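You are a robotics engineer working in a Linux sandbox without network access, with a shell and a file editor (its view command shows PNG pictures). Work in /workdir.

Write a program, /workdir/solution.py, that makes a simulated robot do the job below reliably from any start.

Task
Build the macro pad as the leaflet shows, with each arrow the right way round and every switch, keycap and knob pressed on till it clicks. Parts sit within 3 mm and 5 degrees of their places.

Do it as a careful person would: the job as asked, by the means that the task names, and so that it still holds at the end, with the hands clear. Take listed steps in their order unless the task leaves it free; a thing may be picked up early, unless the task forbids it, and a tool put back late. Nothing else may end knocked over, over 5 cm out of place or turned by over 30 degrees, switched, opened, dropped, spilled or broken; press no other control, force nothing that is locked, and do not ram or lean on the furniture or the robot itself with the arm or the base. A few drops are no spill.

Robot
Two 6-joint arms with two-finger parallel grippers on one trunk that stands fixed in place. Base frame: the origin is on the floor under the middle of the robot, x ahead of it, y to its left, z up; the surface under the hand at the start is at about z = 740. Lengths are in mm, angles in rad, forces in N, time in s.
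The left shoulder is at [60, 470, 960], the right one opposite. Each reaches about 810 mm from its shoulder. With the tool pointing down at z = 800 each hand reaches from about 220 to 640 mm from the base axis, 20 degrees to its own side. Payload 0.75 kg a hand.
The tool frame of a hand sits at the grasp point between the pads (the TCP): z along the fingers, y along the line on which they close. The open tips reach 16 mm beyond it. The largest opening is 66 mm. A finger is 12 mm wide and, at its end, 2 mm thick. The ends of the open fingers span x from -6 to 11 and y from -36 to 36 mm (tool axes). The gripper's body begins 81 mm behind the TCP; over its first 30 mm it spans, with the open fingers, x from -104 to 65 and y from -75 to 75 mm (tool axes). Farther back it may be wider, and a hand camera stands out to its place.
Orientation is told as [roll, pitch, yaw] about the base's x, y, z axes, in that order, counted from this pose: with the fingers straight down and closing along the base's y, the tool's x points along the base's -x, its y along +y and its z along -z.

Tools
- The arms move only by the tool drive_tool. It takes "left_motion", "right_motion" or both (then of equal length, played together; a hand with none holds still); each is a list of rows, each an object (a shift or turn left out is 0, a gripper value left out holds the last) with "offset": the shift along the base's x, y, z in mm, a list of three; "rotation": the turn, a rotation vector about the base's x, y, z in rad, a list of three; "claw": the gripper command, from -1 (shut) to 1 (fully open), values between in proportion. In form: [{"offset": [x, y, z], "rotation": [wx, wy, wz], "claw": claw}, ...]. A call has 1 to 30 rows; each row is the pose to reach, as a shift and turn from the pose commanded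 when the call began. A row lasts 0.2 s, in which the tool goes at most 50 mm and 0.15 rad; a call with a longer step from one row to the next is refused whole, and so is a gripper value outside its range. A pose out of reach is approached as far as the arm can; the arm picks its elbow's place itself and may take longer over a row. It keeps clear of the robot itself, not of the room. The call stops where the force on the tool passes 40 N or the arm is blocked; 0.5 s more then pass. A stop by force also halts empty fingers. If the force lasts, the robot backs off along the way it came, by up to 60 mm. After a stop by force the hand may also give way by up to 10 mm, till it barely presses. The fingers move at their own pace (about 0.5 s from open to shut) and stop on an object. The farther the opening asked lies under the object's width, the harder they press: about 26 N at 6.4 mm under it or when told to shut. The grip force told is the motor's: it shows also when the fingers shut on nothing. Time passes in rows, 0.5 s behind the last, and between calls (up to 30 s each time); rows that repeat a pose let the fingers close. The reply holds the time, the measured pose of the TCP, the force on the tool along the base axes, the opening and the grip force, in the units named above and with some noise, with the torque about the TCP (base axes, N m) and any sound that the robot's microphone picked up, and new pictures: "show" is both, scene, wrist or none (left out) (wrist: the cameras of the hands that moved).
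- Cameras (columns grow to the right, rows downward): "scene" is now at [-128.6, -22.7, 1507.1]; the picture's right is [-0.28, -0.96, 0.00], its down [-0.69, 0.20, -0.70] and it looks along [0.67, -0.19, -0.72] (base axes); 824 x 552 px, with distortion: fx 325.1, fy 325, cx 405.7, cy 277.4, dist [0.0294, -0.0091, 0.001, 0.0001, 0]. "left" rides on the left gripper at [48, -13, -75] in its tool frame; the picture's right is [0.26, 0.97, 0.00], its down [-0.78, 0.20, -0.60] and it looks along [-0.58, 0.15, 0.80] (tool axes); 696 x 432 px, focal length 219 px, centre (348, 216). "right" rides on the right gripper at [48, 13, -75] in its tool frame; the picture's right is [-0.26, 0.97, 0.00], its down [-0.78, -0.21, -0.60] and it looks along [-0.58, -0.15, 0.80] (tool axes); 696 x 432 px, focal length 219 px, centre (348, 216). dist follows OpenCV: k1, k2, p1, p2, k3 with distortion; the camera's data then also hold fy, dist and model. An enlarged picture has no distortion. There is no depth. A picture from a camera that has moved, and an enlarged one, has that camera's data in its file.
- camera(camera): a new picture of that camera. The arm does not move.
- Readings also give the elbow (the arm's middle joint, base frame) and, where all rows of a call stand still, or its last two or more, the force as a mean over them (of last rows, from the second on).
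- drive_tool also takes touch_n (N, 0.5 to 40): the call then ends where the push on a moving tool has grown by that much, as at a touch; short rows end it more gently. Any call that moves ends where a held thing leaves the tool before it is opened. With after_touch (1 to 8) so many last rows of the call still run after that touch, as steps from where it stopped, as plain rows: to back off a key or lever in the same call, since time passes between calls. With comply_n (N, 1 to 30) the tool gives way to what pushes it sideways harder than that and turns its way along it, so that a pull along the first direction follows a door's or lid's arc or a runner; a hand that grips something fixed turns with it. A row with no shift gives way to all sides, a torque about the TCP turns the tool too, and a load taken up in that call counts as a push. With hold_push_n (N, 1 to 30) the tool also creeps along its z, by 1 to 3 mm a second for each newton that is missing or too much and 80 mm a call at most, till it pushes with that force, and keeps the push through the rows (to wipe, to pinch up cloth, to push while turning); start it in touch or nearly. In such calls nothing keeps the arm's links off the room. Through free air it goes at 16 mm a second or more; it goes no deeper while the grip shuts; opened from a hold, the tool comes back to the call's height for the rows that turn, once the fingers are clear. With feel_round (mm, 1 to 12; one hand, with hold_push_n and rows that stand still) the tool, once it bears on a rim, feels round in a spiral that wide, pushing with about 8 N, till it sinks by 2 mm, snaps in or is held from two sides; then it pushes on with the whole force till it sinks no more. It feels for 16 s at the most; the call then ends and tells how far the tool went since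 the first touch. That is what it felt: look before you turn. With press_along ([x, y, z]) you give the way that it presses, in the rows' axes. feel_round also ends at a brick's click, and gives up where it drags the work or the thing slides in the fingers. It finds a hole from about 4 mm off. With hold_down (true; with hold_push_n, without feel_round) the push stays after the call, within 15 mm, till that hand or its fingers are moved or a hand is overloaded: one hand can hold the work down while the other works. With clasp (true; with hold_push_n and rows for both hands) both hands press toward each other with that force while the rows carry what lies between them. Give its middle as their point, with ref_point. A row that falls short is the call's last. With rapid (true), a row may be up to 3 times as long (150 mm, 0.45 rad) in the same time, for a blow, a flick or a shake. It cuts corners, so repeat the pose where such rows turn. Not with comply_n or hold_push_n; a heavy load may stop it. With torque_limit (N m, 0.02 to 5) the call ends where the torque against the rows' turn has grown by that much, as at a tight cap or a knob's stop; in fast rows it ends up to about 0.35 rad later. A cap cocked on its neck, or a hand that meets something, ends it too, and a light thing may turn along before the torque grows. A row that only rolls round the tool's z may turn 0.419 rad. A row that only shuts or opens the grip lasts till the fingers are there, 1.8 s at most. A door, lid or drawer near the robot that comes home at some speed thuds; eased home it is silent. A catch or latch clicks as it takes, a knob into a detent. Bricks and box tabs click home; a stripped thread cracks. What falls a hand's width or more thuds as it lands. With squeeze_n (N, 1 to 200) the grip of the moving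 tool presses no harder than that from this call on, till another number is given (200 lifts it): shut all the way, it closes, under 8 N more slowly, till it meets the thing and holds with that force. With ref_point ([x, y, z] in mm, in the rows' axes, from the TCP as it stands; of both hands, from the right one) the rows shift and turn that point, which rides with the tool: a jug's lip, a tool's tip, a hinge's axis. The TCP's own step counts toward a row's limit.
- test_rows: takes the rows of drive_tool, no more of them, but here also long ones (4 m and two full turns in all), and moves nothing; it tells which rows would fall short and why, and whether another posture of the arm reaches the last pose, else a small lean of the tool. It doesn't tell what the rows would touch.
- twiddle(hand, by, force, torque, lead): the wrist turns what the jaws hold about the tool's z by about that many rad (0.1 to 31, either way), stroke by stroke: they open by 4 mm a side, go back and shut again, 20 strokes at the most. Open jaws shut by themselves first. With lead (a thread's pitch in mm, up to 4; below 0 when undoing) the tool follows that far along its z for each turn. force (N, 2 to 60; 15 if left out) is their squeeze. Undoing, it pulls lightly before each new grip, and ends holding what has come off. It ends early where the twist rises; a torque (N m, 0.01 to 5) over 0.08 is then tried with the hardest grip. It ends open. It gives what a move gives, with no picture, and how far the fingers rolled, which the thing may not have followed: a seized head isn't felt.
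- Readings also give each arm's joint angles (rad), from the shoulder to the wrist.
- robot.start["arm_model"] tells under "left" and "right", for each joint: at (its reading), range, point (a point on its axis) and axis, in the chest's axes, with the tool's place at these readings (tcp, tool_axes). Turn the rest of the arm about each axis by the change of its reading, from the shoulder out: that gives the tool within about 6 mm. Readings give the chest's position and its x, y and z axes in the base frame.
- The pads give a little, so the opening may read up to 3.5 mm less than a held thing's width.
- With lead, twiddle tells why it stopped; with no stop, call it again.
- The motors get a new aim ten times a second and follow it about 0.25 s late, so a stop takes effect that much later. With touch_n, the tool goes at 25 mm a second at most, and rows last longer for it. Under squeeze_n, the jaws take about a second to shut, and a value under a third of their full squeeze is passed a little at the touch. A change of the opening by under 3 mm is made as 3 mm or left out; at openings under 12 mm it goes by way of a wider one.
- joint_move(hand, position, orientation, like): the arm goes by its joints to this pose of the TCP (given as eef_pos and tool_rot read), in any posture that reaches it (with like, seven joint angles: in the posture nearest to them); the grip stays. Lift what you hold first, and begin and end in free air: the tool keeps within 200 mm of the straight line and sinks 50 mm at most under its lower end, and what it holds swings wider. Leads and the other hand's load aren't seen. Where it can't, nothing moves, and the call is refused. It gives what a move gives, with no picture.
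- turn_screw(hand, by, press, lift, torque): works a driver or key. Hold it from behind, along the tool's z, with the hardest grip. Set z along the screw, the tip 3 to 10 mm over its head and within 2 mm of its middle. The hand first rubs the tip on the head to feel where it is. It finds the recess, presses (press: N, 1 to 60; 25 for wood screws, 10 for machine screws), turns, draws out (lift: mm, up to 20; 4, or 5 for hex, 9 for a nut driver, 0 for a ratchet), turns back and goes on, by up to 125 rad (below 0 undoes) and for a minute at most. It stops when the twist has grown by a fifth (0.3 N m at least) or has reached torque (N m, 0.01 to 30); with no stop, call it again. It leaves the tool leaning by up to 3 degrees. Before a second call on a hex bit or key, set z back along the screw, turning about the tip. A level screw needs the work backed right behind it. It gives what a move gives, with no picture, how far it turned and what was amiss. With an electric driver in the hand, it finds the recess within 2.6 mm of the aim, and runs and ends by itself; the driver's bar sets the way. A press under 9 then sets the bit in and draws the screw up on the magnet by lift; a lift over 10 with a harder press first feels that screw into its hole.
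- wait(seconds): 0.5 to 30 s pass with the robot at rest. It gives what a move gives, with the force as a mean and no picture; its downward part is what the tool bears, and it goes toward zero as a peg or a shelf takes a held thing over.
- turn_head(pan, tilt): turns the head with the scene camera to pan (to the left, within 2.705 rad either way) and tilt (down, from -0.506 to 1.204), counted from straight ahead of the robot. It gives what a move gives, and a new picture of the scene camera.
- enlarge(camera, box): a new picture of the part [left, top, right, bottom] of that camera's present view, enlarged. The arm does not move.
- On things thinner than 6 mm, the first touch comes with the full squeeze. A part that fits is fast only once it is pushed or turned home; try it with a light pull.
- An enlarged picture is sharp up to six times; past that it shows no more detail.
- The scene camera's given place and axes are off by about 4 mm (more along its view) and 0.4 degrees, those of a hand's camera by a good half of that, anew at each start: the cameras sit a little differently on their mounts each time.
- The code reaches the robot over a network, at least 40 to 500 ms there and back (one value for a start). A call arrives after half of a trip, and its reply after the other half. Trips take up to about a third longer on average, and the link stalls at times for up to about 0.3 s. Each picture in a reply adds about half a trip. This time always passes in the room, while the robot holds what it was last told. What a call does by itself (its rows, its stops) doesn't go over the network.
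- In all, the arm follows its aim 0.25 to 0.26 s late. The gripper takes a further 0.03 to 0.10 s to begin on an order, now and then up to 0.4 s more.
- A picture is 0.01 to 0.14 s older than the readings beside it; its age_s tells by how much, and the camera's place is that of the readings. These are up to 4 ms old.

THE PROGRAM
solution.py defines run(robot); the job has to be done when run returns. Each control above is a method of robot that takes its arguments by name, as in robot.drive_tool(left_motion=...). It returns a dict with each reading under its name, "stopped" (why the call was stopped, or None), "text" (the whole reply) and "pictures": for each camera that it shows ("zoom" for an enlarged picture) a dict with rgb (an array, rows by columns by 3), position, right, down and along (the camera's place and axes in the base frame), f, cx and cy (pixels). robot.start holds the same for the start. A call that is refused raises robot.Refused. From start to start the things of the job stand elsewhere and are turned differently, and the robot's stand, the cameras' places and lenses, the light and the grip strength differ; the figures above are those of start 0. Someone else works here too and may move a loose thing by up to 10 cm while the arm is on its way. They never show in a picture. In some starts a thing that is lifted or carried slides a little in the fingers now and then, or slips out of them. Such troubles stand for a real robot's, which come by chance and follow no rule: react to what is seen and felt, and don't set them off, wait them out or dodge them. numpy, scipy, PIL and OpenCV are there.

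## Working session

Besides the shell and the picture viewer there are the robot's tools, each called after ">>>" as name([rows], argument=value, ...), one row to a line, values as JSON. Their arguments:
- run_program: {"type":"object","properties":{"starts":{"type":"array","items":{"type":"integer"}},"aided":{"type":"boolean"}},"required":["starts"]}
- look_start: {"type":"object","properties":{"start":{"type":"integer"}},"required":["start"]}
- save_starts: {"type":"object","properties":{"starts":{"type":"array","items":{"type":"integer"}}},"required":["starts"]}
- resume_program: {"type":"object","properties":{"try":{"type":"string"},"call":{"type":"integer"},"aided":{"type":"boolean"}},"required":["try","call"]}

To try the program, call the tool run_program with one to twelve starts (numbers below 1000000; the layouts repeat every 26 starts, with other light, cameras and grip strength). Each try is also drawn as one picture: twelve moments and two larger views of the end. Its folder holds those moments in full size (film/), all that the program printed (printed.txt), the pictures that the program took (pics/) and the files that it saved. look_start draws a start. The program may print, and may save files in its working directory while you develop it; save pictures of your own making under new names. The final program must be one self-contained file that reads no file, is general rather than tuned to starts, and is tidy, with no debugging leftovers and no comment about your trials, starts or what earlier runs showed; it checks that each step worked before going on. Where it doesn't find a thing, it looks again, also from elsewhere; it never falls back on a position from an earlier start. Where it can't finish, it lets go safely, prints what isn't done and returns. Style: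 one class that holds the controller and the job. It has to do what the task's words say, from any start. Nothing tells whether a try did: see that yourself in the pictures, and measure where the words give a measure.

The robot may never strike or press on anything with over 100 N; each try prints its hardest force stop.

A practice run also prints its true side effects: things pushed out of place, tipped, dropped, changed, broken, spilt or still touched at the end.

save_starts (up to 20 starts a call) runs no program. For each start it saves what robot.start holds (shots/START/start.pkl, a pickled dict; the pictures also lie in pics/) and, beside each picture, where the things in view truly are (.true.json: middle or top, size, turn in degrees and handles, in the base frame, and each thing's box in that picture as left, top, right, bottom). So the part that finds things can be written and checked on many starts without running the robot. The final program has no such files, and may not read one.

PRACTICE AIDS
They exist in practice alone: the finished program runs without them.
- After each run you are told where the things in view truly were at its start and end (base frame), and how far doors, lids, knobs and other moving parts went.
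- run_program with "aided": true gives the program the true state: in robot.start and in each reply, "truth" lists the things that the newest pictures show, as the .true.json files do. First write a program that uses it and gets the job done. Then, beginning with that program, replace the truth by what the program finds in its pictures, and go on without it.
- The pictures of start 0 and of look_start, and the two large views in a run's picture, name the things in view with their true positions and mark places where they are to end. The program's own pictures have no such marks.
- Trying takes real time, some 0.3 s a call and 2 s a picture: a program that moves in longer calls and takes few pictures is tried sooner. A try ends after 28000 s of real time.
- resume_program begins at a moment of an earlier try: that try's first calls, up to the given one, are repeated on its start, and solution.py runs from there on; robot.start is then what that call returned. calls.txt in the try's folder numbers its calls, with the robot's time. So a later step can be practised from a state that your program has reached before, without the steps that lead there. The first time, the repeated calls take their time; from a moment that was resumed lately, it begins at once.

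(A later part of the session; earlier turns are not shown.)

```bash
cd /workdir && sed -n 1060,1580p solution.py
```

```text
    def listen(self, reply):
        self.snapped |= any("heard" in line and "snap" in line for line in reply["text"].splitlines())
        return reply

    def joint_effect(self, hand, angles):
        """How the arm's errors (six offsets, two sags under its weight, the hand's length) bend its joints."""
        effect = np.eye(6, 9)
        effect[[1, 2], [6, 7]] = chain(hand.arm, angles)[1][2, 1:3] / 500
        return effect

    def true_tool(self, hand, angles):
        """Where the tool truly is at these joint readings, and how that depends on the arm's errors."""
        effect, errors = self.joint_effect(hand, angles), self.errors[hand.slot]
        tool, slopes = chain(hand.arm, angles + effect @ errors)
        slopes = slopes @ effect
        slopes[:3, 8] = tool[:3, 2]
        return tool @ flat(0, 0, errors[8]), slopes

    def tool(self, hand):
        return self.true_tool(hand, hand.angles)[0]

    def angles_for(self, hand, tool):
        errors = self.errors[hand.slot]
        angles = solve(hand.arm, tool @ flat(0, 0, -errors[8]))
        return angles - self.joint_effect(hand, angles) @ errors

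    def place_view(self, view):
        """Gives a view its camera's true pose and that pose's dependence on the errors."""
        if view.eye is self.head:
            view.frame, view.slopes = moved(view.told, self.errors[self.head.slot]), np.eye(6)
        else:
            view.tool, slopes = self.true_tool(view.eye, solve(view.eye.arm, view.told @ inverse(view.eye.told_mount)))
            view.frame = view.tool @ view.eye.mount
            view.slopes = lever(view.frame[:3, 3] - view.tool[:3, 3]) @ slopes

    def sight_slopes(self, view, thing):
        slopes = np.zeros((6, len(self.errors)))
        slopes[:, thing.slot] = np.eye(6)
        slopes[:, view.eye.slot] = -lever(thing.frame[:3, 3] - view.frame[:3, 3]) @ view.slopes
        return slopes

    def sight_doubt(self, view, thing):
        slopes, depth = self.sight_slopes(view, thing), 0.004 * np.r_[thing.frame[:3, 3] - view.frame[:3, 3], 0, 0, 0]
        return slopes @ self.doubt @ slopes.T + SIGHT_DOUBT + np.outer(depth, depth)

    def learn(self, view, thing, found):
        """Iterated Kalman update of the cameras' errors and of all poses with one sighting."""
        seen, total = inverse(view.frame) @ found.frame, np.zeros(len(self.errors))
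        for _ in range(3):
            slopes = self.sight_slopes(view, thing)
            mix = np.eye(6) + found.firmness @ self.sight_doubt(view, thing)
            gain = self.doubt @ slopes.T @ np.linalg.inv(mix)
            step = gain @ (found.firmness @ (gap(thing.frame, view.frame @ seen) + slopes @ total) + found.pull) - total
            total += step
            self.errors += step
            for other in self.things:
                if other.frame is not None:
                    other.frame = moved(other.frame, step[other.slot])
            self.place_view(view)
        self.doubt -= gain @ found.firmness @ slopes @ self.doubt
        self.doubt = (self.doubt + self.doubt.T) / 2
        thing.frame = view.frame @ seen

    # ------------------------------------------------------------ looking

    def view_from(self, hand):
        """What a hand's camera would see now, without the picture."""
        view = Record(eye=hand, told=hand.reading @ hand.told_mount, f=hand.lens.f, middle=hand.lens.middle)
        self.place_view(view)
        return view

    def enlarged(self, eye, box):
        return view_of(self.listen(self.robot.enlarge(camera=eye.name, box=box))["pictures"]["zoom"])

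    def look(self, hand, points, margin):
        """An enlarged picture of a hand's camera that takes in these points with a margin (mm)."""
        camera = self.view_from(hand)
        size = np.array(hand.lens.rgb.shape[1::-1])
        pixels = np.clip(project(camera, points), 0, size)
        border = margin * camera.f / norm(np.mean(points, 0) - camera.frame[:3, 3])
        half = size / 2 * np.clip(np.max((np.ptp(pixels, axis=0) + 2 * border) / size), 1 / 6, 0.99)
        middle = np.clip((pixels.min(0) + pixels.max(0)) / 2, half, size - half)
        box = np.rint(np.r_[middle - half, middle + half]).astype(int).tolist()
        view = self.enlarged(hand, box)
        view.eye, view.told = hand, view.frame
        self.place_view(view)
        view.screens = placed(finger_solids(hand.opening, 0.8), view.tool)
        return view

    def find_fingers(self, hand):
        """Measures where the hand's camera sits, from the open fingertips in its picture."""
        shape = fingertips_shape(hand.opening)
        view = self.look(hand, apply(self.tool(hand), shape.corners), 5)
        view.frame, view.screens = hand.mount, []
        starts = search(view, shape, [flat(0, 0, z) for z in (-4, 0, 4)], 45, coarse=2)
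        found = max((fit([view], shape, start, [4, 4, 4, 0.005, 0.005, 0.005]) for start in starts),
                    key=lambda result: result.score)
        if found.score > 0.55:
            hand.mount = inverse(found.frame) @ hand.mount
        return found.score > 0.55

    def match_in(self, view, shape, frame, doubt):
        """The best fit of a shape near a pose that is known within a covariance."""
        deviations = np.sqrt(np.diag(doubt))
        scale = view.f / norm(frame[:3, 3] - view.frame[:3, 3])
        reach = min(3 * norm(deviations[:3]) * scale, 240)
        radius = norm(shape.corners).max()
        step = max(7 / (radius * scale), 0.04)
        count = int(min(2.5 * deviations[5], 0.8) / step)
        turns = step * np.arange(-count, count + 1)
        starts = [frame]
        if reach > 12 or len(turns) > 1:
            starts += search(view, shape, [moved(frame, np.r_[0, 0, 0, 0, 0, turn]) for turn in turns], reach,
                             coarse=3 if scale * radius > 45 else 2)
        results = [fit([view], shape, start, 2 * doubt, (18, 9, 5, 3), frame) for start in starts]
        return max(results, key=lambda result: result.score)

    def screened(self, view, thing, place):
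        """The view, with the other things near a place as screens."""
        others = [other for other in self.lying(thing) if norm(other.frame[:3, 3] - place) < 130]
        screens = [solid for other in others for solid in placed(other.shape.solids, other.frame)]
        return view.but(screens=view.screens + screens)

    @staticmethod
    def misses_at(thing, place):
        """How often a close look has failed to confirm a thing at about this place."""
        return sum(norm(miss - place[:2]) < 12 for miss in thing.misses)

    @staticmethod
    def forget_misses(thing, place):
        thing.misses = [miss for miss in thing.misses if norm(miss - place[:2]) >= 12]

    def confirms(self, found, thing):
        doubts = self.misses_at(thing, thing.frame[:3, 3]) + 1.5 * (tilt_of(thing.frame) > 0.5)
        return found.score >= thing.near_score - 0.05 * min(doubts, 2)

    def match_widely(self, view, thing, doubt, found):
        """The best fit of a large thing if its pose and the arm's errors are less well known than was thought."""
        results = [self.match_in(view, thing.shape, moved(thing.frame, np.r_[depth * view.frame[:3, 2], 0, 0, 0]),
                                 doubt + WIDER_DOUBT) for depth in (-4, 4)]
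        results.append(fit([view], thing.shape, found.frame, 2 * (doubt + WIDER_DOUBT), (18, 9, 5, 3), thing.frame))
        return max(results, key=lambda result: result.score)

    def locate(self, view, thing):
        """Looks for a thing where it is believed to be, and learns from what the view shows of it."""
        screened, doubt = self.screened(view, thing, thing.frame[:3, 3]), self.sight_doubt(view, thing)
        found = self.match_in(screened, thing.shape, thing.frame, doubt)
        if thing.kind == "cap" and thing.symmetry == 1:
            thing.frame = thing.frame @ self.arrow_turn(screened, thing, found.frame)
            found = self.match_in(screened, thing.shape, thing.frame, doubt)
        if not thing.lean and found.score < 0.58:
            wider = self.match_widely(screened, thing, doubt, found)
            if wider.score > max(found.score, thing.near_score) + 0.05:
                found = wider
                self.loosen(view.eye, ARM_DOUBT / 3)
        if not self.confirms(found, thing):
            return False
        self.learn(view, thing, found)
        self.forget_misses(thing, thing.frame[:3, 3])
        return True

    @staticmethod
    def arrow_turn(view, cap, frame):
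        """The quarter turn that lays the model's arrow on the arrow that is seen."""
        return max((flat(0, 0, 0, quarter * np.pi / 2) for quarter in range(4)),
                   key=lambda turn: fit([view], cap.shape, frame @ turn, [0.3, 0.3, 0.3, 0.01, 0.01, 0.02], (4,)).score)

    def sight(self, hand, thing):
        """Looks closely at a thing that may have shifted a little."""
        self.loosen(thing, [2.2, 2.2, 0, 0, 0, 0.02 if not thing.lean else 0.06])
        margin = 2.5 * np.sqrt(np.trace(self.sight_doubt(self.view_from(hand), thing)[:3, :3]))
        view = self.look(hand, apply(thing.frame, thing.shape.corners), margin)
        if hand.load is not None:
            view.screens += placed(hand.load.shape.solids, view.tool @ hand.hold)
        if not self.locate(view, thing):
            thing.misses.append(thing.frame[:2, 3])
            raise Mishap(f"the {thing.name} is not where it was")

    def see_load(self, hand):
        """Measures how a part sits in the fingers: as it was taken, unless it has slid. Tells if it could."""
        thing = hand.load
        view = self.look(hand, apply(self.tool(hand) @ hand.hold, thing.shape.corners), 8)
        start = view.tool @ hand.first_hold
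        spread = lever(start[:3, 3] - apply(view.tool, (3, 0, 13))) @ np.kron(np.eye(2), view.tool[:3, :3])
        firm, slid = (self.match_in(view, thing.shape, start, spread @ np.diag(doubt ** 2) @ spread.T)
                      for doubt in (HOLD_DOUBT, SLIDE_DOUBT))
        found = slid if slid.score > firm.score + 0.06 else firm
        if found.score < 0.75 * thing.near_score:
            return False
        hand.hold = inverse(view.tool) @ found.frame
        if found is slid:
            hand.first_hold = hand.hold
        return True

    def look_down(self, place, distance, margin, ways=(-UP,)):
        """An enlarged picture of a place along one of some ways, by the better hand, or None if neither safely can."""
        options = []
        for hand, farther in itertools.product(self.hands, (0, 45)):
            tools = SLANTED_TOOLS[SLANTS[:, 2] == 0]
            cameras = tools @ hand.mount
            tools = shifted(tools, place - apply_each(cameras, [(distance + farther) * UP])[:, 0])
            crowd = crowding(tools, 66, self.lying(), np.where(self.clutter > 90, 300, self.clutter))
            cost = strain(hand.arm, tools) + crowd + OUT_OF_REACH * (crowd > 9) + farther / 15 \
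                - 12 * np.max(ways @ cameras[:, :3, 2].T, 0)
            options.append(Record(cost=cost.min(), hand=hand, tool=tools[cost.argmin()]))
        best = min(options, key=lambda option: option.cost)
        if best.cost > OUT_OF_REACH / 2:
            return None
        self.fly(best.hand, best.tool, 66)
        return self.look(best.hand, np.array([place]), margin)

    def small_parts(self):
        """The small parts whose poses are known, built in or not, with these poses."""
        return [(thing, self.pad.frame @ thing.seat if thing.seated else thing.frame) for thing in self.things
                if thing.lean and (thing.frame is not None or thing.seated and self.pad.frame is not None)]

    def beside_pad(self, place, distance):
        pad = self.pad
        return pad.frame is not None and distance_to(apply(inverse(pad.frame), place), pad.boxes) < distance

    def spot(self, thing, place, ways):
        """A close view of a place, and the likeliest ways in which it shows a small part that is not yet known."""
        view, levels = self.look_down(place, 165, 30, ways), [TABLE]
        if view is None:
            return [], []
        if self.beside_pad(place, 25):
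            self.loosen(self.pad, [1, 1, 0, 0, 0, 0.01])
            self.locate(view, self.pad)
            edges = edge_points(view, self.pad.shape, self.pad.frame, 3.0)
            view.known, view.cues = apply(self.pad.frame, edges.local), {}
            levels.append(TABLE + self.plate.seat[2, 3] + self.plate.boxes[0, [2, 5]].sum())
        view = self.screened(view, thing, place)
        taken = np.reshape([middle_of(*known) for known in self.small_parts()], (-1, 3))
        sightings = [found for found in fit_stray(view, thing, place, levels)
                     if np.all(norm(taken - middle_of(thing, found.frame)) > 8) and found.frame[2, 3] < TABLE + 60]
        return [view], sightings[:4]

    def inspect(self, thing, place):
        """Finds out how a small part lies at a place, if it is there; unless it stands upright, from two sides."""
        def support(found):
            found.fits = [self.match_in(view, thing.shape, found.frame, STRAY_DOUBT) for view in views]
            return sum(map(evidence, found.fits)) * (1.3 if found.resting else 1)

        thing.frame, tries = None, self.misses_at(thing, place)
        thing.misses.append(place[:2])
        way = unit(apply(flat(0, 0, 0, 2.4 * tries), (0.5 * (tries > 0), 0, -1)))
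        views, sightings = self.spot(thing, place, [way])
        if not sightings:
            return False
        best = sightings[0]
        if best.resting and upright_on_bench(best.frame):
            if best.score < thing.near_score - 0.03 * min(tries, 2):
                return False
            self.believe_on_bench(thing, best.frame[:3, 3], yaw_of(best.frame), 2, 0.1)
        elif best.score > 0.33:
            ways = unit(np.outer((1, -1), unit(best.frame[:3, 2] * [1, 1, 0] + 1e-6)) - UP)
            more_views, more_sightings = self.spot(thing, middle_of(thing, best.frame), ways)
            views += more_views
            best = max(sightings + more_sightings, key=support)
            if np.mean([found.score * (found.count > 60) for found in best.fits]) < 0.42 - 0.02 * min(tries, 2):
                return False
            self.believe(thing, best.frame, [2, 2, 0.5, 0.04, 0.04, 0.08] if best.resting else [3, 3, 3, 0.1, 0.1, 0.1])
            for view in views:
                self.place_view(view)
                self.locate(view, thing)
        if thing.frame is not None:
            thing.checked = True
            self.forget_misses(thing, place)
        return thing.frame is not None

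    def unlikelihood(self, thing, place):
        """Grows with each vain look at a place, and where the bench held other clutter before the thing was moved."""
        return self.misses_at(thing, place) + 4 * (self.fixtures[bench_cells(place)] and thing.name in self.met)

    def follow_leads(self, view, thing, near):
        """Inspects the patches of a small part's colour that a view shows, on the bench or on the pad."""
        bench = bench_map(view, TABLE + 8)
        known = covered(view, bench.height, [apply(frame, other.shape.corners) for other, frame in self.small_parts()])
        leads = []
        for place, merit in stray_leads(bench, thing, known | (self.clutter > 40), near):
            above = on_level(view, project(view, place), TABLE + CASE_RIM + 6)
            place = above if self.beside_pad(above, 9) else place
            leads.append((merit / (1 + 2 * self.unlikelihood(thing, place)), place))
        return any(self.inspect(thing, place) for _, place in sorted(leads, key=lambda lead: -lead[0])[:3])

    def search_for(self, thing, everywhere):
        """Looks for a missing thing in the head's last view, and then all over the bench and the pad from close by."""
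        near = self.last_places.get(thing.name, np.array([450.0, 0.0, TABLE]))
        if thing.lean and self.follow_leads(self.overview, thing, near) or not everywhere:
            return
        posts = itertools.product((380, 620), (-330, -120, 120, 330), [TABLE])
        for post in sorted(posts, key=lambda post: norm(post - near)):
            view = self.look_down(np.array(post), 300, 115)
            if view:
                self.find_things(view)
                if thing.frame is not None or thing.lean and self.follow_leads(view, thing, near):
                    return
        if thing.lean and self.pad.frame is not None:
            for place in apply(self.pad.frame, list(itertools.product((-48, -16, 16, 48), (-16, 16), [CASE_RIM + 8]))):
                if self.inspect(thing, place):
                    return

    def scene_view(self):
        """The whole bench from the head, put together from six enlarged pictures."""
        whole = view_of(self.read(self.robot.turn_head(pan=0.0, tilt=0.85))["pictures"]["scene"])
        size = np.array(whole.rgb.shape[1::-1]) / 6
        middle = project(whole, (500, 0, TABLE))
        corners = [middle + (size - 4) * (column, row) for column in (-1.5, -0.5, 0.5) for row in (-1, 0)]
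        boxes = [np.rint(np.r_[corner - 2, corner - 2 + size]).astype(int).tolist() for corner in corners]
        view = stitched([self.enlarged(self.head, box) for box in boxes])
        view.eye, view.told = self.head, view.frame
        self.place_view(view)
        return view

    def adopt(self, view, things, sightings):
        """Takes the best sightings as the places of things that look alike."""
        def merit(found):
            return found.score - 0.04 * max(self.unlikelihood(thing, found.frame[:3, 3]) for thing in things)

        sightings = [found for found in sightings if merit(found) >= things[0].far_score]
        seen_from = inverse(view.frame)
        for thing, found in zip(things, sorted(sightings, key=merit, reverse=True)):
            perched = thing.kind in ("board", "plate")
            found.frame = view.frame @ seen_from @ found.frame
            if perched:
                self.believe(thing, found.frame, [30, 30, 8, 0.3, 0.3, 0.3])
            else:
                self.believe_on_bench(thing, found.frame[:3, 3], yaw_of(found.frame), 30, 0.1)
            self.learn(view, thing, found)
            self.loosen(thing, np.multiply(perched, [0, 0, 3, 0.04, 0.04, 0]))

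    def find_things(self, view):
        """Searches a view for all things whose place is not known: the large ones from the top down, then the rest."""
        for thing in self.missing()[::-1]:
            if not thing.lean:
                bench = bench_map(view, TABLE + 10)
                self.adopt(view, [thing], distinct(fit_large(self.screened(view, thing, place), thing, place, yaw)
                                                   for place, yaw in large_leads(bench, thing)))
        bench = bench_map(view, TABLE + 10)
        for name in dict.fromkeys(thing.name for thing in self.missing() if thing.lean):
            alike = [thing for thing in self.missing() if thing.name == name]
            known = covered(view, bench.height, [apply(thing.frame, thing.shape.corners) for thing in self.lying()])
            self.adopt(view, alike, distinct(fit_small(self.screened(view, alike[0], place), alike[0], place, merit)
                                             for place, merit in small_leads(bench, alike[0], known)))

    def survey(self, just_seen=()):
        """Clears the view, forgets where things were and finds them anew."""
        for hand in self.hands:
            self.park(hand)
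        view = self.overview = self.scene_view()
        for thing in self.lying(*just_seen):
            thing.frame = None
        self.find_things(view)
        bodies = [apply(thing.frame, thing.shape.corners) for thing in self.lying()]
        self.clutter = clutter_of(bench_map(view, TABLE), covered(view, TABLE, bodies), view.frame[:3, 3])
        if self.front is None and bodies:
            self.front = np.concatenate(bodies)[:, 0].min() - 6

    # ------------------------------------------------------------ moving

    def command(self, hand):
        """The pose to ask for so that the joints come to their planned angles in spite of weight and friction."""
        levers = -chain(hand.arm, hand.plan)[1][2] / 500
        friction = hand.slip * (FRICTION + LOAD_FRICTION * np.abs(levers))
        return chain(hand.arm, hand.plan - SAG * levers + friction + hand.lag)[0]

    def reset_aim(self, hand):
        """Sets the commanded pose outright, since rows only tell changes to it."""
        hand.plan = hand.angles
        hand.aim = self.command(hand)
        turn = Rotation.from_matrix((hand.aim @ DOWNWARD)[:3, :3]).as_euler("xyz")
        try:
            self.read(self.robot.joint_move(hand=hand.name, position=hand.aim[:3, 3].tolist(),
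                                            orientation=turn.tolist(), like=hand.joints))
        except self.robot.Refused:
            hand.aim = hand.reading

    def drive(self, hand, stops, opening=None, pace=38.0):
        """Leads a hand through postures (joint angles), in rows of at most `pace` mm."""
        aims = []
        for stop in stops:
            last = hand.plan
            speeds = np.array([chain(hand.arm, angles)[1] @ (stop - last) for angles in np.linspace(last, stop, 3)])
            count = int(max(norm(speeds[:, :3]).max() / pace, norm(speeds[:, 3:]).max() / 0.115)) + 1
            for hand.plan in np.linspace(last, stop, count + 1)[1:]:
                hand.slip = np.clip(hand.slip + (stop - last) / count / 0.001, -1, 1)
                aims.append(self.command(hand))
        while aims:
            origin, rows = hand.aim, []
            while aims and len(rows) < 30 and (not rows or norm(rows[-1]["rotation"]) < 1.6):
                step = gap(hand.aim, aims[0])
                excess = max(norm(step[:3]) / 49, norm(step[3:]) / 0.145)
                hand.aim = aims.pop(0) if excess <= 1 else moved(hand.aim, step / np.ceil(excess))
                step = gap(origin, hand.aim)
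                rows.append({"offset": step[:3].tolist(), "rotation": step[3:].tolist()})
            if opening is not None:
                rows[0]["claw"] = opening / 33 - 1
            reply = self.read(self.robot.drive_tool(**{hand.name + "_motion": rows}))
            if hand.load is not None:
                self.last_places[hand.load.name] = self.tool(hand)[:3, 3]
            if reply["stopped"]:
                hand.plan, hand.aim, hand.lag = hand.angles, hand.reading, np.zeros(6)
                raise Mishap(reply["stopped"])
            if hand.load is not None and not self.holds(hand):
                hand.plan = solve(hand.arm, hand.aim) if aims else hand.plan
                raise Mishap(f"the {hand.load.name} has slipped out")

    @staticmethod
    def holds(hand):
        return hand.opening > 0.85 * hand.load.least

    def travel(self, hand, *tools, opening=None):
        stops = [self.angles_for(hand, tool) for tool in tools]
        self.drive(hand, stops + stops[-1:] * 2, opening)

    def grip(self, hand, opening):
        self.drive(hand, [hand.plan] * 3, opening)

    def bearing(self, hand, tool, force):
        """The posture to aim for so that the tool, held back at this pose, exerts a force."""
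        angles = self.angles_for(hand, tool)
        return angles + np.asarray(force, float) @ chain(hand.arm, angles)[1][:3] / STIFFNESS

    def way_down(self, hand, goal, height):
        """Postures that come down on a pose so that every joint slides the same way each time."""
        target = self.angles_for(hand, goal)
        above = self.angles_for(hand, raised(goal, height)) - target
        slack = np.where(above < -0.001, -1, 1) * np.maximum([0.002, 0, 0.007, 0.003, 0, 0.003] - np.abs(above), 0)
        return [target + share * (above + slack) for share in (1, 1, 0.55, 0.2, 0, 0, 0)]

    def learn_lag(self, hand, share):
        hand.lag = np.clip(hand.lag + share * np.clip(hand.plan - hand.angles, -0.012, 0.012), -0.012, 0.012)

    def settle(self, hand, goal, within, tries, height=12.0):
        """Comes down on a pose again and again, learning how the joints trail, until the tool is near enough:
        across the fingers' line, along it and in height. Tells if the hand is free, not held up by something."""
        axes = np.array([np.cross(goal[:3, 1], UP), goal[:3, 1], UP])
        for _ in range(tries):
            self.drive(hand, self.way_down(hand, goal, height))
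            error = gap(goal, self.tool(hand))
            misses, held_up = np.abs(axes @ error[:3]) / within, hand.force[2] > 11 and error[2] > 1.5
            if held_up or norm(misses[:2]) < 1 and misses[2] < 1 and norm(error[3:]) < 0.015:
                break
            self.learn_lag(hand, 0.6)
        if norm(error[:2]) > 4.5 or abs(error[2]) > (6 if held_up else 9):
            raise Mishap("the hand does not get to its place")
        return not held_up

    def headroom(self, hand, tool):
        """How far a pose has to be raised so that the hand and its load pass over everything on the bench."""
        points = hand_points(hand.opening)
        if hand.load is not None:
            points = np.r_[points, apply(hand.hold, hand.load.shape.corners)]
        points = apply(tool, points)
        tops = np.clip(cv2.dilate(self.clutter, disc(16))[bench_cells(points)] + 22, 50, 115)
        return max((TABLE + tops - points[:, 2]).max(), 0)

    def way_across(self, hand, goal):
        """Postures that lead from over the hand's place to over a goal."""
        here = self.true_tool(hand, hand.plan)[0]
        step = gap(here, goal)
        if norm(step[:2]) < 12 and norm(step[3:]) < 0.15:
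            return []
        start, end = (self.angles_for(hand, raised(tool, self.headroom(hand, tool))) for tool in (here, goal))
        count = 2 + int(max(norm(step[:3]) / 60, np.abs(end - start).max() / 0.45))
        tools = [self.true_tool(hand, angles)[0] for angles in np.linspace(start, end, count)]
        lifts = maximum_filter1d([self.headroom(hand, tool) for tool in tools], 3)
        return [self.angles_for(hand, raised(tool, lift)) for tool, lift in zip(tools, lifts)]

    def park(self, hand):
        """Takes a hand to its own side, out of the head's view and the other hand's way."""
        if not hand.parked:
            goal = flat(270, 0.92 * hand.arm.shoulder[1], 1020) @ DOWNWARD
            self.drive(hand, self.way_across(hand, goal) + [self.angles_for(hand, goal)])
            hand.parked = True

    def fly(self, hand, goal, opening=None):
        """Takes a hand over everything on the bench to a pose in free air."""
        self.park(self.hands[hand is self.hands[0]])
        hand.parked, hand.lag = False, 0.6 * hand.lag
        self.drive(hand, self.way_across(hand, goal) + self.way_down(hand, goal, 10), opening)
        error = gap(goal, self.tool(hand))
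        if norm(error[:3]) > 18 or norm(error[3:]) > 0.12:
            raise Mishap("the arm has fallen short")
        self.learn_lag(hand, 0.4)

    # ------------------------------------------------------------ planning

    def lying(self, *but):
        """The things that lie at a known place; the pad stands for all that is built into it."""
        return [thing for thing in self.things if thing.frame is not None and thing not in but]

    def missing(self):
        return [thing for thing in self.things if thing.frame is None and not thing.seated and not thing.standing
                and not any(thing is hand.load for hand in self.hands)]

    def remaining(self):
        return [thing for step in self.steps for thing in step if not thing.seated]

    def reach_costs(self, grasps, frames, lean=0.0):
        """Cost of each grasp on a part at each of some poses; indexed by pose, hand, place of the grasp and tilt."""
        tools = frames[:, None, None] @ grasps
        return np.stack([strain(hand.arm, tools, lean) for hand in self.hands], 1) + (TILTS / 0.42) ** 2

    def hindrance(self, thing, tools, opening):
        """What speaks against grasps on a part where it lies: too little room, or that such a grasp has failed."""
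        cost = crowding(tools, opening, self.lying(thing), self.clutter)
        for failed in self.failed_grasps:
            cost = cost + 4 * np.exp(-np.sum(((tools - failed) / (0.4, 0.4, 0.4, 20)) ** 2, (-1, -2)))
        return cost

    def pick_costs(self, thing):
        toppled = tilt_of(thing.frame) > (0.3 if thing.lean else 1)
        cost = self.reach_costs(thing.grasps, thing.frame[None])[0] + OUT_OF_REACH * toppled
        return cost + self.hindrance(thing, thing.frame @ thing.grasps, min(thing.width + 11, 66))

    def opening_for(self, thing, tool, width):
        """How wide to open for a grasp: the wider the safer, as far as there is room."""
        openings = np.minimum(width + np.array([18, 14, 11, 7]), 66)
        costs = [crowding(tool, opening, self.lying(thing), self.clutter) for opening in openings]
```

```bash
cd /workdir && sed -n 1580,2144p solution.py
```

```text
        costs = [crowding(tool, opening, self.lying(thing), self.clutter) for opening in openings]
        return openings[np.argmin(np.add(costs, (0, 0.5, 1, 4)))]

    def way_of(self, thing, costs, total, stop=None):
        """The cheapest hand and grasp of a table of costs; `stop` is where the thing is put down on the bench."""
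        side, place, tilt = np.unravel_index(costs.argmin(), costs.shape)
        return Record(cost=total, hand=self.hands[side], grasp=thing.grasps[place, tilt], width=thing.width, stop=stop,
                      rough=False)

    def seat_costs(self, thing, seats, crowd=0.0):
        """Like reach_costs, for a part that may be turned onto its seat in any way that looks the same."""
        cost = self.reach_costs(thing.grasps, seats, thing.lean) * (1.5 if thing.lean else 1) + crowd
        return cost.min(2, keepdims=True) if thing.symmetry > 1 else cost

    def neighbour_costs(self, thing, tools, later=False):
        """How near the fingers come to the caps and knobs on the pad: now, or once all the others are on."""
        others = [Record(frame=self.pad.frame @ other.seat, boxes=other.boxes) for other in self.things
                  if other.kind in ("cap", "knob") and other is not thing
                  and (other.seated or later and other.kind == thing.kind)]
        return crowding(tools, thing.width + 1, others + self.lying(thing, self.pad), self.clutter)

    def onward_costs(self, thing, later=False):
        seat = self.pad.frame @ thing.seat
        return self.seat_costs(thing, seat[None], self.neighbour_costs(thing, seat @ thing.grasps, later))[0]

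    def direct_way(self, thing, onward):
        """The best hand and grasp to take a part with, given what each grasp costs where the part is to go."""
        cost = self.pick_costs(thing) + onward
        return self.way_of(thing, cost, cost.min())

    def free_spots(self, thing, keep_clear=()):
        """Poses on the bench that have room for a thing, and how tight each is."""
        room = room_map(self.lying(thing) + list(keep_clear), self.clutter, self.front)
        places = bench_points(np.argwhere(room[::4, ::4] > 14) * 4, TABLE)
        places = places[places[:, 0] < 580]
        places = places[self.chance.integers(len(places), size=2500 if thing.lean else 9000)]
        spots = level_frames(places, self.chance.uniform(-np.pi, np.pi, len(places)))
        spare = room[bench_cells(apply_each(spots, footprint(thing.boxes)))].min(1)
        return spots[spare > 9][:1200], np.maximum((26 - spare[spare > 9][:1200]) / 7, 0) ** 2

    def free_spot(self, hand):
        """The pose in which a hand can best leave what it holds on the bench, as upright as it can turn it."""
        thing, rests = hand.load, []
        points = np.r_[apply(hand.hold, thing.shape.corners), hand_points(hand.opening) + 1.5 * UP]
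        for tool in TILTED_TOOLS:
            tool = flat(0, 0, 0, -yaw_of(tool @ hand.hold)) @ tool
            rests.append(moved(tool, -np.r_[middle_of(thing, tool @ hand.hold)[:2], apply(tool, points)[:, 2].min()]))
        spots, tightness = self.free_spots(thing)
        tools = spots[:, None] @ np.array(rests)
        tilts = np.array([tilt_of(tool @ hand.hold) for tool in rests])
        distance = norm(spots[:, :2, 3] - hand.arm.shoulder[:2])
        cost = strain(hand.arm, tools) + RIGHTING * tilts + (tightness + ((distance - 460) / 70) ** 2)[:, None]
        best = np.argsort(cost, None)[:80]
        tools = tools.reshape(-1, 4, 4)[best]
        cost = cost.ravel()[best] + crowding(tools, hand.opening + 6, self.lying(), self.clutter)
        if len(cost) == 0 or cost.min() >= OUT_OF_REACH:
            raise Mishap(f"there is no room for the {thing.name}")
        return tools[cost.argmin()] @ hand.hold

    def rough_way(self, thing):
        """The best grip from any side on the middle or top of a small part that has toppled or is hard to get at."""
        widths = np.ptp(SLANTED_TOOLS[:, :3, 1] @ apply(thing.frame, thing.shape.corners).T, axis=1)
        upright = (thing.frame[:3, 2] @ SLANTED_TOOLS[:, :3, :3] @ TILTED_TOOLS[:, 2, :3].T).max(1)
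        slant_costs = norm(SLANTS[:, 1:] / (0.55, 0.22)) ** 2 + np.maximum(widths - thing.width, 0) / 1.5 \
            + RIGHTING * np.arccos(np.minimum(upright + 0.02, 1))
        tips = apply_each(SLANTED_TOOLS, hand_points(thing.width + 14))[..., 2].min(1)
        middle, ways = middle_of(thing, thing.frame), []
        for share in (0, 0.35, 0.7):
            lifts = np.maximum(share * thing.boxes[0, 2], TABLE + 1.2 - middle[2] - tips)
            tools = shifted(SLANTED_TOOLS, middle + np.outer(lifts, UP))
            costs = np.array([strain(hand.arm, tools) for hand in self.hands]) + slant_costs + 3 * share
            near = costs.min(0) < costs.min() + 40
            costs[:, near] += np.minimum(self.hindrance(thing, tools[near], thing.width + 14),
                                         self.hindrance(thing, tools[near], thing.width + 7) + 3)
            side, best = np.unravel_index((costs + OUT_OF_REACH * ~near).argmin(), costs.shape)
            ways.append(Record(cost=costs[side, best] + DETOUR, hand=self.hands[side], width=widths[best],
                               grasp=inverse(thing.frame) @ tools[best], stop=None, rough=True))
        return min(ways, key=lambda way: way.cost)

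    def way_round(self, thing, onward, keep_clear=()):
        """The best free spot to put a part down on, so that it can be taken anew from there."""
        spots, tightness = self.free_spots(thing, keep_clear)
        if len(spots) == 0:
            return Record(cost=OUT_OF_REACH)
        picks, there = self.pick_costs(thing), self.reach_costs(thing.grasps, spots)
        cost = tightness + norm(spots[:, :3, 3] - thing.frame[:3, 3]) / 400
        few = np.argsort(cost + (there + picks).min((1, 2, 3)) + (there + onward).min((1, 2, 3)))[:60]
        tools = spots[few, None, None, None] @ thing.grasps
        there = there[few] + crowding(tools, min(thing.width + 11, 66), [], self.clutter)
        cost = cost[few] + (there + picks).min((1, 2, 3)) + (there + onward).min((1, 2, 3))
        best = cost.argmin()
        return self.way_of(thing, there[best] + picks, cost[best] + DETOUR, spots[few[best]])

    @staticmethod
    def astray(thing):
        """Whether a small part lies otherwise than upright on the bench."""
        return thing.lean > 0 and not upright_on_bench(thing.frame)

    def next_part(self, parts):
        """Of some parts, one that is astray, or else easy to build in now, the sooner if the others would crowd it."""
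        def urgency(thing):
            now, later = (min(self.direct_way(thing, self.onward_costs(thing, crowded)).cost, 20)
                          for crowded in (False, True))
            return now - 3 * (later - now) - 100 * self.astray(thing)

        return next((thing for thing in parts if thing.standing), None) or min(parts, key=urgency)

    def best_way(self, thing, onward, keep_clear=()):
        """The cheapest of the ways to bring a part nearer to its seat."""
        ways = [] if keep_clear else [self.direct_way(thing, onward)]
        if keep_clear or ways[0].cost > DETOUR + onward.min() + 1:
            ways.append(self.way_round(thing, onward, keep_clear))
            if thing.lean:
                ways.append(self.rough_way(thing))
                ways[-1].cost += min(onward.min(), 50) + 4
        return min(ways, key=lambda way: way.cost)

    def passage(self, stations):
        """The poses that the pad slides through on its way to each of some stations."""
        start, turns = self.pad.frame, wrap(yaw_of(stations) - yaw_of(self.pad.frame))
        return [level_frames(start[:3, 3] + share * (stations[:, :3, 3] - start[:3, 3]), yaw_of(start) + share * turns)
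                for share in np.linspace(0, 1, 9)]

    def in_the_way(self, stations):
        """For each station and each loose thing: whether the pad would come too near it, there or on its way."""
        loose, passage = self.lying(self.pad), self.passage(stations)
        near = np.zeros((len(stations), len(loose)), bool)
        for index, thing in enumerate(loose):
            points = apply(thing.frame, footprint(thing.boxes)) * [1, 1, 0] + TABLE * UP
            clear = [distance_to((points - frames[:, None, :3, 3]) @ frames[:, :3, :3], self.pad.boxes[:2]).min(1)
                     for frames in passage]
            near[:, index] = np.min(clear, 0) < np.minimum(clear[0] - 1, 14)
        return loose, near

    def station_costs(self, stations):
        """What it would cost to build in the remaining parts with the pad at each of these poses."""
        loose, near = self.in_the_way(stations)
        total = np.zeros(len(stations))
        for thing in self.remaining():
            onward = self.seat_costs(thing, stations @ thing.seat)
            by_detour = onward.min((1, 2, 3)) + DETOUR * (1 if thing.lean else 3) + 2
            if thing.frame is None:
                total += by_detour
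                continue
            picks = np.minimum(self.pick_costs(thing), OUT_OF_REACH)
            blocks = near[:, loose.index(thing)]
            direct = np.where(blocks, OUT_OF_REACH, (onward + picks).min((1, 2, 3)) - picks.min())
            total += np.minimum(direct, by_detour) + blocks * (1 if thing.lean else OUT_OF_REACH)
        return total

    def slide_costs(self, stations):
        """Cost of each grasp for sliding the pad to each of some stations."""
        on_the_way = np.max([self.reach_costs(self.pad.grasps, frames) for frames in self.passage(stations)], 0)
        at_the_end = crowding(stations[:, None, None] @ self.pad.grasps, self.pad.width + 8, [], self.clutter)
        off_centre = norm(self.pad.grasps[:, np.abs(TILTS).argmin(), :2, 3])[:, None] / 15
        return self.pick_costs(self.pad) + on_the_way + at_the_end[:, None] + off_centre

    def best_station(self):
        """Where to slide the pad so that the arms can build comfortably, and how to hold it for that."""
        room, outline = room_map([], self.clutter, self.front), footprint(self.pad.boxes[:2])
        places = np.c_[self.chance.uniform((300, -300), (540, 300), (9000, 2)), np.full(9000, TABLE)]
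        yaws = self.chance.uniform(-np.pi, np.pi, len(places))
        for _ in range(2):
            stations = level_frames(places, yaws)
            spare = [room[bench_cells(apply_each(frames, outline))].min(1) for frames in self.passage(stations)]
            stations = stations[(np.min(spare, 0) >= np.minimum(spare[0] - 2, 10)) & (spare[-1] > 10)][:1200]
            if len(stations) == 0:
                return Record(cost=np.inf)
            cost = self.station_costs(stations)
            stations, cost = stations[np.argsort(cost)[:120]], np.sort(cost)[:120]
            slides = self.slide_costs(stations)
            cost += slides.min((1, 2, 3))
            seeds = np.repeat(stations[np.argsort(cost)[:20]], 20, 0)
            scatter = self.chance.normal(size=(len(seeds), 3)) * (np.arange(len(seeds)) % 20 > 0)[:, None]
            places, yaws = seeds[:, :3, 3] + scatter * [8, 8, 0], yaw_of(seeds) + 0.12 * scatter[:, 2]
        best = cost.argmin()
        return self.way_of(self.pad, slides[best], cost[best] + DETOUR, stations[best])

    # ------------------------------------------------------------ handling

    def take(self, thing, way):
        """Grips a thing in the planned way; gives False if a close look shows that the plan needs making anew."""
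        hand, planned = way.hand, thing.frame @ way.grasp
        opening = self.opening_for(thing, planned, way.width)
        self.failed_grasps.append(planned)
        self.fly(hand, raised(planned, 28), opening)
        self.failed_grasps.pop()
        self.sight(hand, thing)
        goal = thing.frame @ way.grasp
        change = gap(planned, goal)
        if self.check_laid(hand, thing) or norm(change[:3]) > 9 or norm(change[3:]) > 0.15:
            return False
        self.failed_grasps.append(goal)
        if not self.settle(hand, raised(goal, 14), (2.2, 2.2, 2.5), 3, 8):
            raise Mishap(f"something is in the way to the {thing.name}")
        self.settle(hand, goal, (1.2, 2.0, 1.1), 4, 14)
        self.grip(hand, 0)
        if not thing.least < hand.opening < way.width + 1.2:
            self.grip(hand, opening if hand.opening > 4 else 0)
            raise Mishap(f"the fingers have missed the {thing.name}")
        self.failed_grasps.pop()
        off = gap(np.eye(4), inverse(goal) @ self.tool(hand))
        hand.hold = hand.first_hold = inverse(way.grasp @ pose(off[:3] * [1, 0, 1], off[3:] * [0, 1, 0]))
        hand.load, hand.setbacks, thing.frame, thing.presses, self.snapped = thing, 0, None, 0, False
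        return True

    def let_go(self, hand):
        """Eases off, opens a little and draws back upward; gives the pose that the part was left in."""
        thing, tool = hand.load, self.tool(hand)
        self.drive(hand, [hand.angles] * 2)
        hand.load = None
        self.grip(hand, min(hand.opening + (5 if thing.lean else 9), 66))
        self.travel(hand, raised(tool, 3), raised(tool, 28))
        return tool @ hand.hold

    def put_down(self, hand, spot=None):
        """Leaves what a hand holds on a spot of the bench, or else wherever that is easy."""
        tool = (self.free_spot(hand) if spot is None else spot) @ inverse(hand.hold)
        self.fly(hand, raised(tool, 16))
        if spot is not None and self.see_load(hand):
            tool = spot @ inverse(hand.hold)
        self.travel(hand, *[raised(tool, height) for height in (12, 8, 5, 2, 0, -1.2)])
        self.leave_on_bench(hand)

    def leave_on_bench(self, hand):
        thing = hand.load
        left = self.let_go(hand)
        self.believe_on_bench(thing, middle_of(thing, left), yaw_of(left), 2, 0.04)

    def shift(self, thing, way):
        """Moves a part to a free spot of the bench."""
        if way.cost >= OUT_OF_REACH:
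            self.station = None
            raise Mishap(f"the {thing.name} is out of reach")
        if self.take(thing, way):
            if way.rough:
                self.upset.add(thing.name)
            self.put_down(way.hand, way.stop)

    def move_pad(self, way):
        """Clears the way and slides the pad to its station, leaning on it as hard as the bench holds it back."""
        passage = [Record(frame=frames[0], boxes=self.pad.boxes[:2]) for frames in self.passage(way.stop[None])]
        loose, near = self.in_the_way(way.stop[None])
        for thing in itertools.compress(loose, near[0]):
            onward = self.seat_costs(thing, (way.stop @ thing.seat)[None])[0]
            self.shift(thing, self.best_way(thing, onward, passage))
        if self.in_the_way(way.stop[None])[1].any() or not self.take(self.pad, way):
            return
        hand, shift = way.hand, gap(passage[0].frame, way.stop)
        pull = SLIDING_FORCE * shift[:3] / norm(shift * [1, 1, 0, 0, 0, 40])
< truncated lines 251-274 >
...aside=0.0):
        """Holds a part over its seat, or about so far beside it, and measures both; gives the seat's pose."""
        offsets = [(0, 0), (0, 1), (0, -1)] + list(itertools.product((-0.8, 0.8), (-0.8, 0, 0.8)))
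        for _ in range(3):
            seat, cost = self.seat_for(hand)
            if cost >= OUT_OF_REACH:
                raise Mishap(f"the seat of the {hand.load.name} is out of reach")
            posts = np.array([seat @ flat(x * aside, y * aside, height) @ inverse(hand.hold) for x, y in offsets])
            blind = np.array([self.blind_share(hand, tool) for tool in self.pad.frame @ posts])
            post = posts[np.argmin(strain(hand.arm, self.pad.frame @ posts, 0, 0.5) + 15 * blind ** 2 + norm(offsets))]
            goal, hold = self.pad.frame @ post, hand.hold
            self.fly(hand, goal)
            if not self.see_load(hand):
                raise Mishap(f"the {hand.load.name} sits badly in the fingers")
            self.sight(hand, self.pad)
            change = gap(goal @ hand.hold, self.pad.frame @ post @ hold)
            if norm(change[:3]) < 9 and norm(change[3:]) < 0.1:
                break
        return self.pad.frame @ seat

    def height_over(self, hand, seat):
        return (self.tool(hand) @ hand.hold - seat)[2, 3]

    def lay_in(self, hand):
        """Lowers the board into the case; the plate, which has less play, is led into a corner of the case first."""
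        def tipped(short, height, share):
            share *= thing is self.plate
            turn = share * np.array([-0.115 * side, -0.052, 0])
            return seat @ pose((share * short, -share * side * short, height), turn) @ inverse(hand.hold)

        thing, seat = hand.load, self.hover(hand, 42, 62)
        side, rim = np.sign(apply(inverse(seat), hand.arm.shoulder)[1]), CASE_RIM - thing.seat[2, 3]
        self.fly(hand, tipped(1.6, 24, 1))
        self.see_load(hand)
        self.settle(hand, tipped(1.6, rim + 1.6, 1), (0.9, 0.9, 1.3), 3, 8)
        way = [tipped(short, rim + 0.3, 1) for short in (1.6, 0.9, 0.2, -0.5, -1.2, -1.2, -1.2)]
        way += [tipped(-1.2, share * (rim + 1.8) - 1.5, share) for share in np.r_[np.linspace(0.9, 0, 10), 0, 0]]
        self.drive(hand, [self.angles_for(hand, tool) for tool in way])
        self.believe(thing, self.let_go(hand), [1, 1, 2, 0.04, 0.03, 0.02])
        self.sight(hand, thing)
        self.check_laid(hand, thing)

    def check_laid(self, hand, thing):
        """Counts the board or the plate in if a close look shows all its corners at their places."""
        def offset():
            return np.abs(apply(inverse(self.pad.frame @ thing.seat) @ thing.frame, corners) - corners).max()

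        corners = rectangle(124, 56, 0)
        if thing is self.remaining()[0] and not thing.lean and self.pad.frame is not None and offset() < 9:
            self.sight(hand, self.pad)
            if offset() < 2.8:
                self.count_in(thing)
        return thing.seated

    def count_in(self, thing):
        """From now on the part is a piece of the pad."""
        thing.seated, thing.standing, thing.frame, self.snapped = True, False, None, False
        self.pad.shape = combined([(self.pad.shape, np.eye(4)), (thing.shape, thing.seat)])
        self.pad.boxes = np.r_[self.pad.boxes, thing.boxes + np.r_[thing.seat[:3, 3], 0, 0, 0, 0]]
        if thing is self.plate:
            self.pad.grasps, self.pad.width, self.pad.least = thing.seat @ thing.grasps, thing.width, thing.least

    def feel_in(self, hand, seat):
        """Tips the part, sets it on the rim of its seat, slides it till its low side catches, and rights it."""
        thing, inward = hand.load, unit((hand.arm.shoulder - seat[:3, 3]) * [1, 1, 0])
        low = inward if thing.kind == "knob" else unit(seat[:3, :2] @ np.where(inward @ seat[:3, :2] < 0, -1, 1))
        sense = 1 if thing.kind == "switch" else -1
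        weight, push = -5 * UP, sense * (2.2 * low + 1.2 * inward)

        def tipped(short, height, share=1.0):
            step = np.r_[(thing.drop + height) * UP - short * sense * low, share * thing.lean * np.cross(UP, low)]
            return moved(seat, step) @ inverse(hand.hold)

        self.settle(hand, tipped(2.3, 3.5), (0.9, 0.9, 1.5), 3, 10)
        self.drive(hand, [self.bearing(hand, tipped(2.3, height), share * weight)
                          for height, share in ((2, 0), (0.5, 0), (0, 0.3), (0, 0.7), (0, 1), (0, 1), (0, 1))])
        self.drive(hand, [self.bearing(hand, tipped(2.3 * max(1 - 1.6 * share, 0), 0), weight + share * push)
                          for share in np.r_[np.linspace(0.08, 1, 13), 1, 1]])
        self.drive(hand, [self.bearing(hand, tipped(0, -share, 1 - share), weight + min(2 - 1.6 * share, 1) * push)
                          for share in np.r_[np.linspace(0.15, 1, 7), 1, 1]])

    def follow_down(self, hand, seat):
        """Follows a part straight down as long as it sinks freely; gives how high it then stands."""
        upright = moved(seat, (self.tool(hand) @ hand.hold - seat)[:3, 3] * [1, 1, 0]) @ inverse(hand.hold)
        last = np.inf
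        while 2.5 < (height := self.height_over(hand, seat)) < last - 1:
            depths, last = np.linspace(height, max(height - 4, 0.5), 3), height
            stops = [self.bearing(hand, raised(upright, depth), -2 * UP) for depth in depths]
            self.drive(hand, stops + stops[-1:] * 2)
        return height

    def press(self, hand, forces):
        """Pushes straight down, harder and harder, till something snaps."""
        start = self.tool(hand)
        for force in forces:
            if not self.snapped:
                self.drive(hand, [self.bearing(hand, raised(start, (self.tool(hand) - start)[2, 3]), -force * UP)] * 4)

    def stands_on_seat(self, thing, frame):
        """Whether a switch or a knob has sunk onto its seat, where it would jam if it were pulled off again."""
        if thing.kind not in ("switch", "knob") or self.pad.frame is None:
            return False
        offset = inverse(self.pad.frame @ thing.seat) @ frame
        return norm(offset[:2, 3]) < 6 and offset[2, 3] < 0.55 * thing.drop and tilt_of(offset) < 0.35

    def press_home(self, thing):
        """Pushes with the shut fingertips on a part that stands on its seat."""
        seat, top = self.pad.frame @ thing.seat, thing.shape.corners[:, 2].max()
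        way = self.way_of(thing, self.reach_costs(thing.grasps, seat[None])[0] + (TILTS / 0.2) ** 2, 0)
        hand, tip = way.hand, apply(way.grasp, (3.5 - np.clip(40 * way.grasp[2, 0], -4.9, 4.9), 0, FINGERTIP))
        touch = thing.seat @ moved(way.grasp, (top + 1) * UP - tip)
        self.fly(hand, raised(self.pad.frame @ touch, 20), 0)
        self.sight(hand, self.pad)
        goal = self.pad.frame @ touch
        self.settle(hand, raised(goal, 6), (1.5, 1.5, 2.5), 3, 12)
        self.drive(hand, [self.bearing(hand, raised(goal, height), -force * UP)
                          for height, force in ((4, 0), (2, 0), (0, 0), (-1, 1), (-3, 2), (-3, 2), (-3, 2))])
        self.press(hand, (9, 16, 22, 27))
        thing.presses += 1
        thing.standing = thing.presses < 3 and (self.tool(hand) - goal)[2, 3] > -5
        if self.snapped:
            self.count_in(thing)
        self.drive(hand, [hand.angles] * 2)
        self.travel(hand, raised(self.tool(hand), 25))
        if not thing.seated:
            raise Mishap(f"the {thing.name} does not snap")

    def leave_on_seat(self, hand):
        """Lets go of a part that has snapped on or stands on its seat, and tells if it did."""
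        thing = hand.load
        if self.snapped and not thing.seated:
            self.count_in(thing)
        thing.standing = not thing.seated and self.stands_on_seat(thing, self.tool(hand) @ hand.hold)
        if thing.seated or thing.standing:
            self.let_go(hand)
        return hand.load is None

    def snap_on(self, hand):
        thing = hand.load
        for _ in range(3):
            seat = self.hover(hand, thing.drop + 20)
            self.feel_in(hand, seat)
            if self.follow_down(hand, seat) < 7:
                self.press(hand, (7, 14) if thing.kind == "knob" else (7, 14, 20))
            if self.leave_on_seat(hand):
                return
            self.drive(hand, [hand.angles] * 2)
            self.travel(hand, raised(self.tool(hand), thing.drop + 4))
        hand.setbacks += 1
        raise Mishap(f"the {thing.name} does not find its seat")

    # ------------------------------------------------------------ the job

    def prepare(self):
        """Finds the things, and has each hand look at the large ones to learn how its readings are off."""
        for hand in self.hands:
            self.reset_aim(hand)
        self.survey()
        large = sorted((thing for thing in self.lying() if not thing.lean), key=lambda thing: thing is not self.plate)
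        for hand in self.hands[::-1]:
            seen = []
            for thing, (reach, height, turn, tilt, margin) in zip(large, GAUGING_VIEWS):
                outward = (thing.frame[:3, 3] - hand.arm.shoulder) * [1, 1, 0]
                place = hand.arm.shoulder + outward * min(1, reach / norm(outward))
                post = flat(*place[:2], TABLE + height, np.arctan2(outward[1], outward[0]) + turn)
                self.fly(hand, post @ pose(turn=(0, tilt, 0)) @ DOWNWARD, 66)
                if thing is large[0]:
                    self.find_fingers(hand)
                if self.locate(self.look(hand, apply(thing.frame, thing.shape.corners), margin), thing):
                    seen.append(thing)
        self.survey(seen)
        self.fixtures = self.clutter > 0
        self.met = {thing.name for thing in self.things if thing.lean} - {thing.name for thing in self.missing()}

    def build_in(self, hand):
        if hand.load.lean:
            self.snap_on(hand)
        else:
            self.lay_in(hand)
            self.station = None
            self.survey()

    def find(self, parts):
        """Gives those of some parts whose places are known, after a search for the pad and for any that is missing."""
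        for everywhere in (False, True):
            for thing in {thing.name: thing for thing in [self.pad] + parts if thing in self.missing()}.values():
                if self.overview is not None:
                    self.search_for(thing, everywhere)
            found = [thing for thing in parts if thing not in self.missing()]
            self.overview = None
            if self.pad.frame is not None and len(found) >= (len(parts) if self.fallen and not everywhere else 1):
                self.fallen = False
                return found
            if not everywhere:
                self.survey()
        for thing in self.things:
            thing.misses = thing.misses[-2:]
        raise Mishap(f"the {(self.pad if found else parts[0]).name} is not to be seen")

    def advance(self, thing):
        """Does the next thing that brings a part nearer to its seat."""
        if thing.standing or thing.presses < 3 and self.stands_on_seat(thing, thing.frame):
            thing.standing, thing.frame = True, None
            return self.press_home(thing)
        if thing.lean and thing.name in self.upset and not thing.checked:
            if not self.inspect(thing, middle_of(thing, thing.frame)):
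                raise Mishap(f"the {thing.name} is not where it was")
            return
        way = self.best_way(thing, self.onward_costs(thing))
        direct = way.stop is None and not way.rough and way.cost < OUT_OF_REACH
        unsettled = self.station is None or norm(gap(self.station, self.pad.frame) * [1, 1, 0, 0, 0, 120]) > 15
        if unsettled and not self.astray(thing) and (thing.lean or not direct or way.cost > 1.5 * DETOUR):
            slide = self.best_station()
            if slide.cost < self.station_costs(self.pad.frame[None])[0]:
                return self.move_pad(slide)
            self.station = self.pad.frame
        if not direct:
            self.shift(thing, way)
        elif self.take(thing, way):
            self.build_in(way.hand)

    def draw_back(self, hand):
        if hand.load is self.pad:
            self.let_go(hand)
        if hand.load is not None and hand.load.lean:
            self.leave_on_seat(hand)
        if hand.load is not None and not self.holds(hand):
            self.upset.add(hand.load.name)
            hand.load, self.fallen = None, True
        if not hand.parked:
            self.travel(hand, self.tool(hand), raised(self.tool(hand), 30))
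            self.reset_aim(hand)

    def recover(self, parts):
        """Draws the hands back, takes a fresh look, and goes on with what a hand still holds."""
        for hand in self.hands:
            self.draw_back(hand)
        self.survey()
        for hand in self.hands:
            if hand.load is not None:
                hand.setbacks += 1
                due = hand.load in parts and self.pad.frame is not None
                if due and hand.setbacks == 1 and self.seat_for(hand)[1] < 15:
                    self.build_in(hand)
                else:
                    self.put_down(hand)

    def build(self):
        """Works through the leaflet's steps, and gives up after too much effort without progress."""
        efforts, ready, shaken, thing = Counter(), False, False, self.pad
        while self.remaining() and efforts[len(self.remaining())] < 60:
            step = next(step for step in self.steps if self.remaining()[0] in step)
            parts = [part for part in step if not part.seated]
            efforts[len(self.remaining())] += 1
            try:
                if shaken:
                    self.recover(parts)
                    shaken = False
                elif not ready:
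                    self.prepare()
                    ready = True
                else:
                    thing = self.next_part(self.find(parts))
                    self.advance(thing)
            except (Mishap, self.robot.Refused, ValueError, cv2.error) as mishap:
                print(f"Trouble: {mishap}")
                efforts[len(self.remaining())] += 3
                self.upset.add(thing.name)
                shaken = True

    def finish(self):
        """Puts down what the hands still hold, takes them away, and tells what is not done."""
        for hand in self.hands:
            with contextlib.suppress(Mishap, self.robot.Refused):
                if hand.load is not None:
                    self.draw_back(hand)
                if hand.load is not None:
                    self.put_down(hand)
            with contextlib.suppress(Mishap, self.robot.Refused):
                self.park(hand)
        left = ", ".join(thing.name for thing in self.remaining())
        print(f"Not built in: {left}" if left else "The macro pad is built.")

    def run(self):
        try:
            self.build()
        finally:
            self.finish()


def run(robot):
    MacroPadBuilder(robot).run()
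```

```bash
cd /workdir && cut -c1-200 runs/044_start1040/calls.txt | sed -n 70,115p
```

```text
70 125.3 s drive_tool
71 125.3 s enlarge
72 125.6 s enlarge
73 128.8 s drive_tool
74 128.8 s enlarge
75 131.0 s drive_tool
76 133.0 s drive_tool
77 135.0 s drive_tool
78 139.4 s drive_tool
79 140.4 s drive_tool
80 141.8 s drive_tool
81 143.1 s drive_tool
82 143.2 s enlarge
83 143.6 s enlarge
84 148.8 s drive_tool
85 149.8 s turn_head
86 149.9 s enlarge
87 150.0 s enlarge
88 150.2 s enlarge
89 150.3 s enlarge
90 150.4 s enlarge
91 150.5 s enlarge
92 164.1 s drive_tool
93 164.1 s enlarge
94 166.8 s drive_tool
95 168.8 s drive_tool
96 170.1 s drive_tool
97 172.4 s drive_tool
98 173.4 s drive_tool
99 174.4 s drive_tool
100 175.4 s drive_tool
101 176.3 s drive_tool
102 177.3 s drive_tool
103 178.3 s drive_tool
104 179.3 s drive_tool
105 180.3 s drive_tool
106 181.2 s drive_tool
107 182.2 s drive_tool
108 183.2 s drive_tool
109 184.2 s drive_tool
110 185.2 s drive_tool
111 186.1 s drive_tool
112 187.1 s drive_tool
113 191.8 s drive_tool
```

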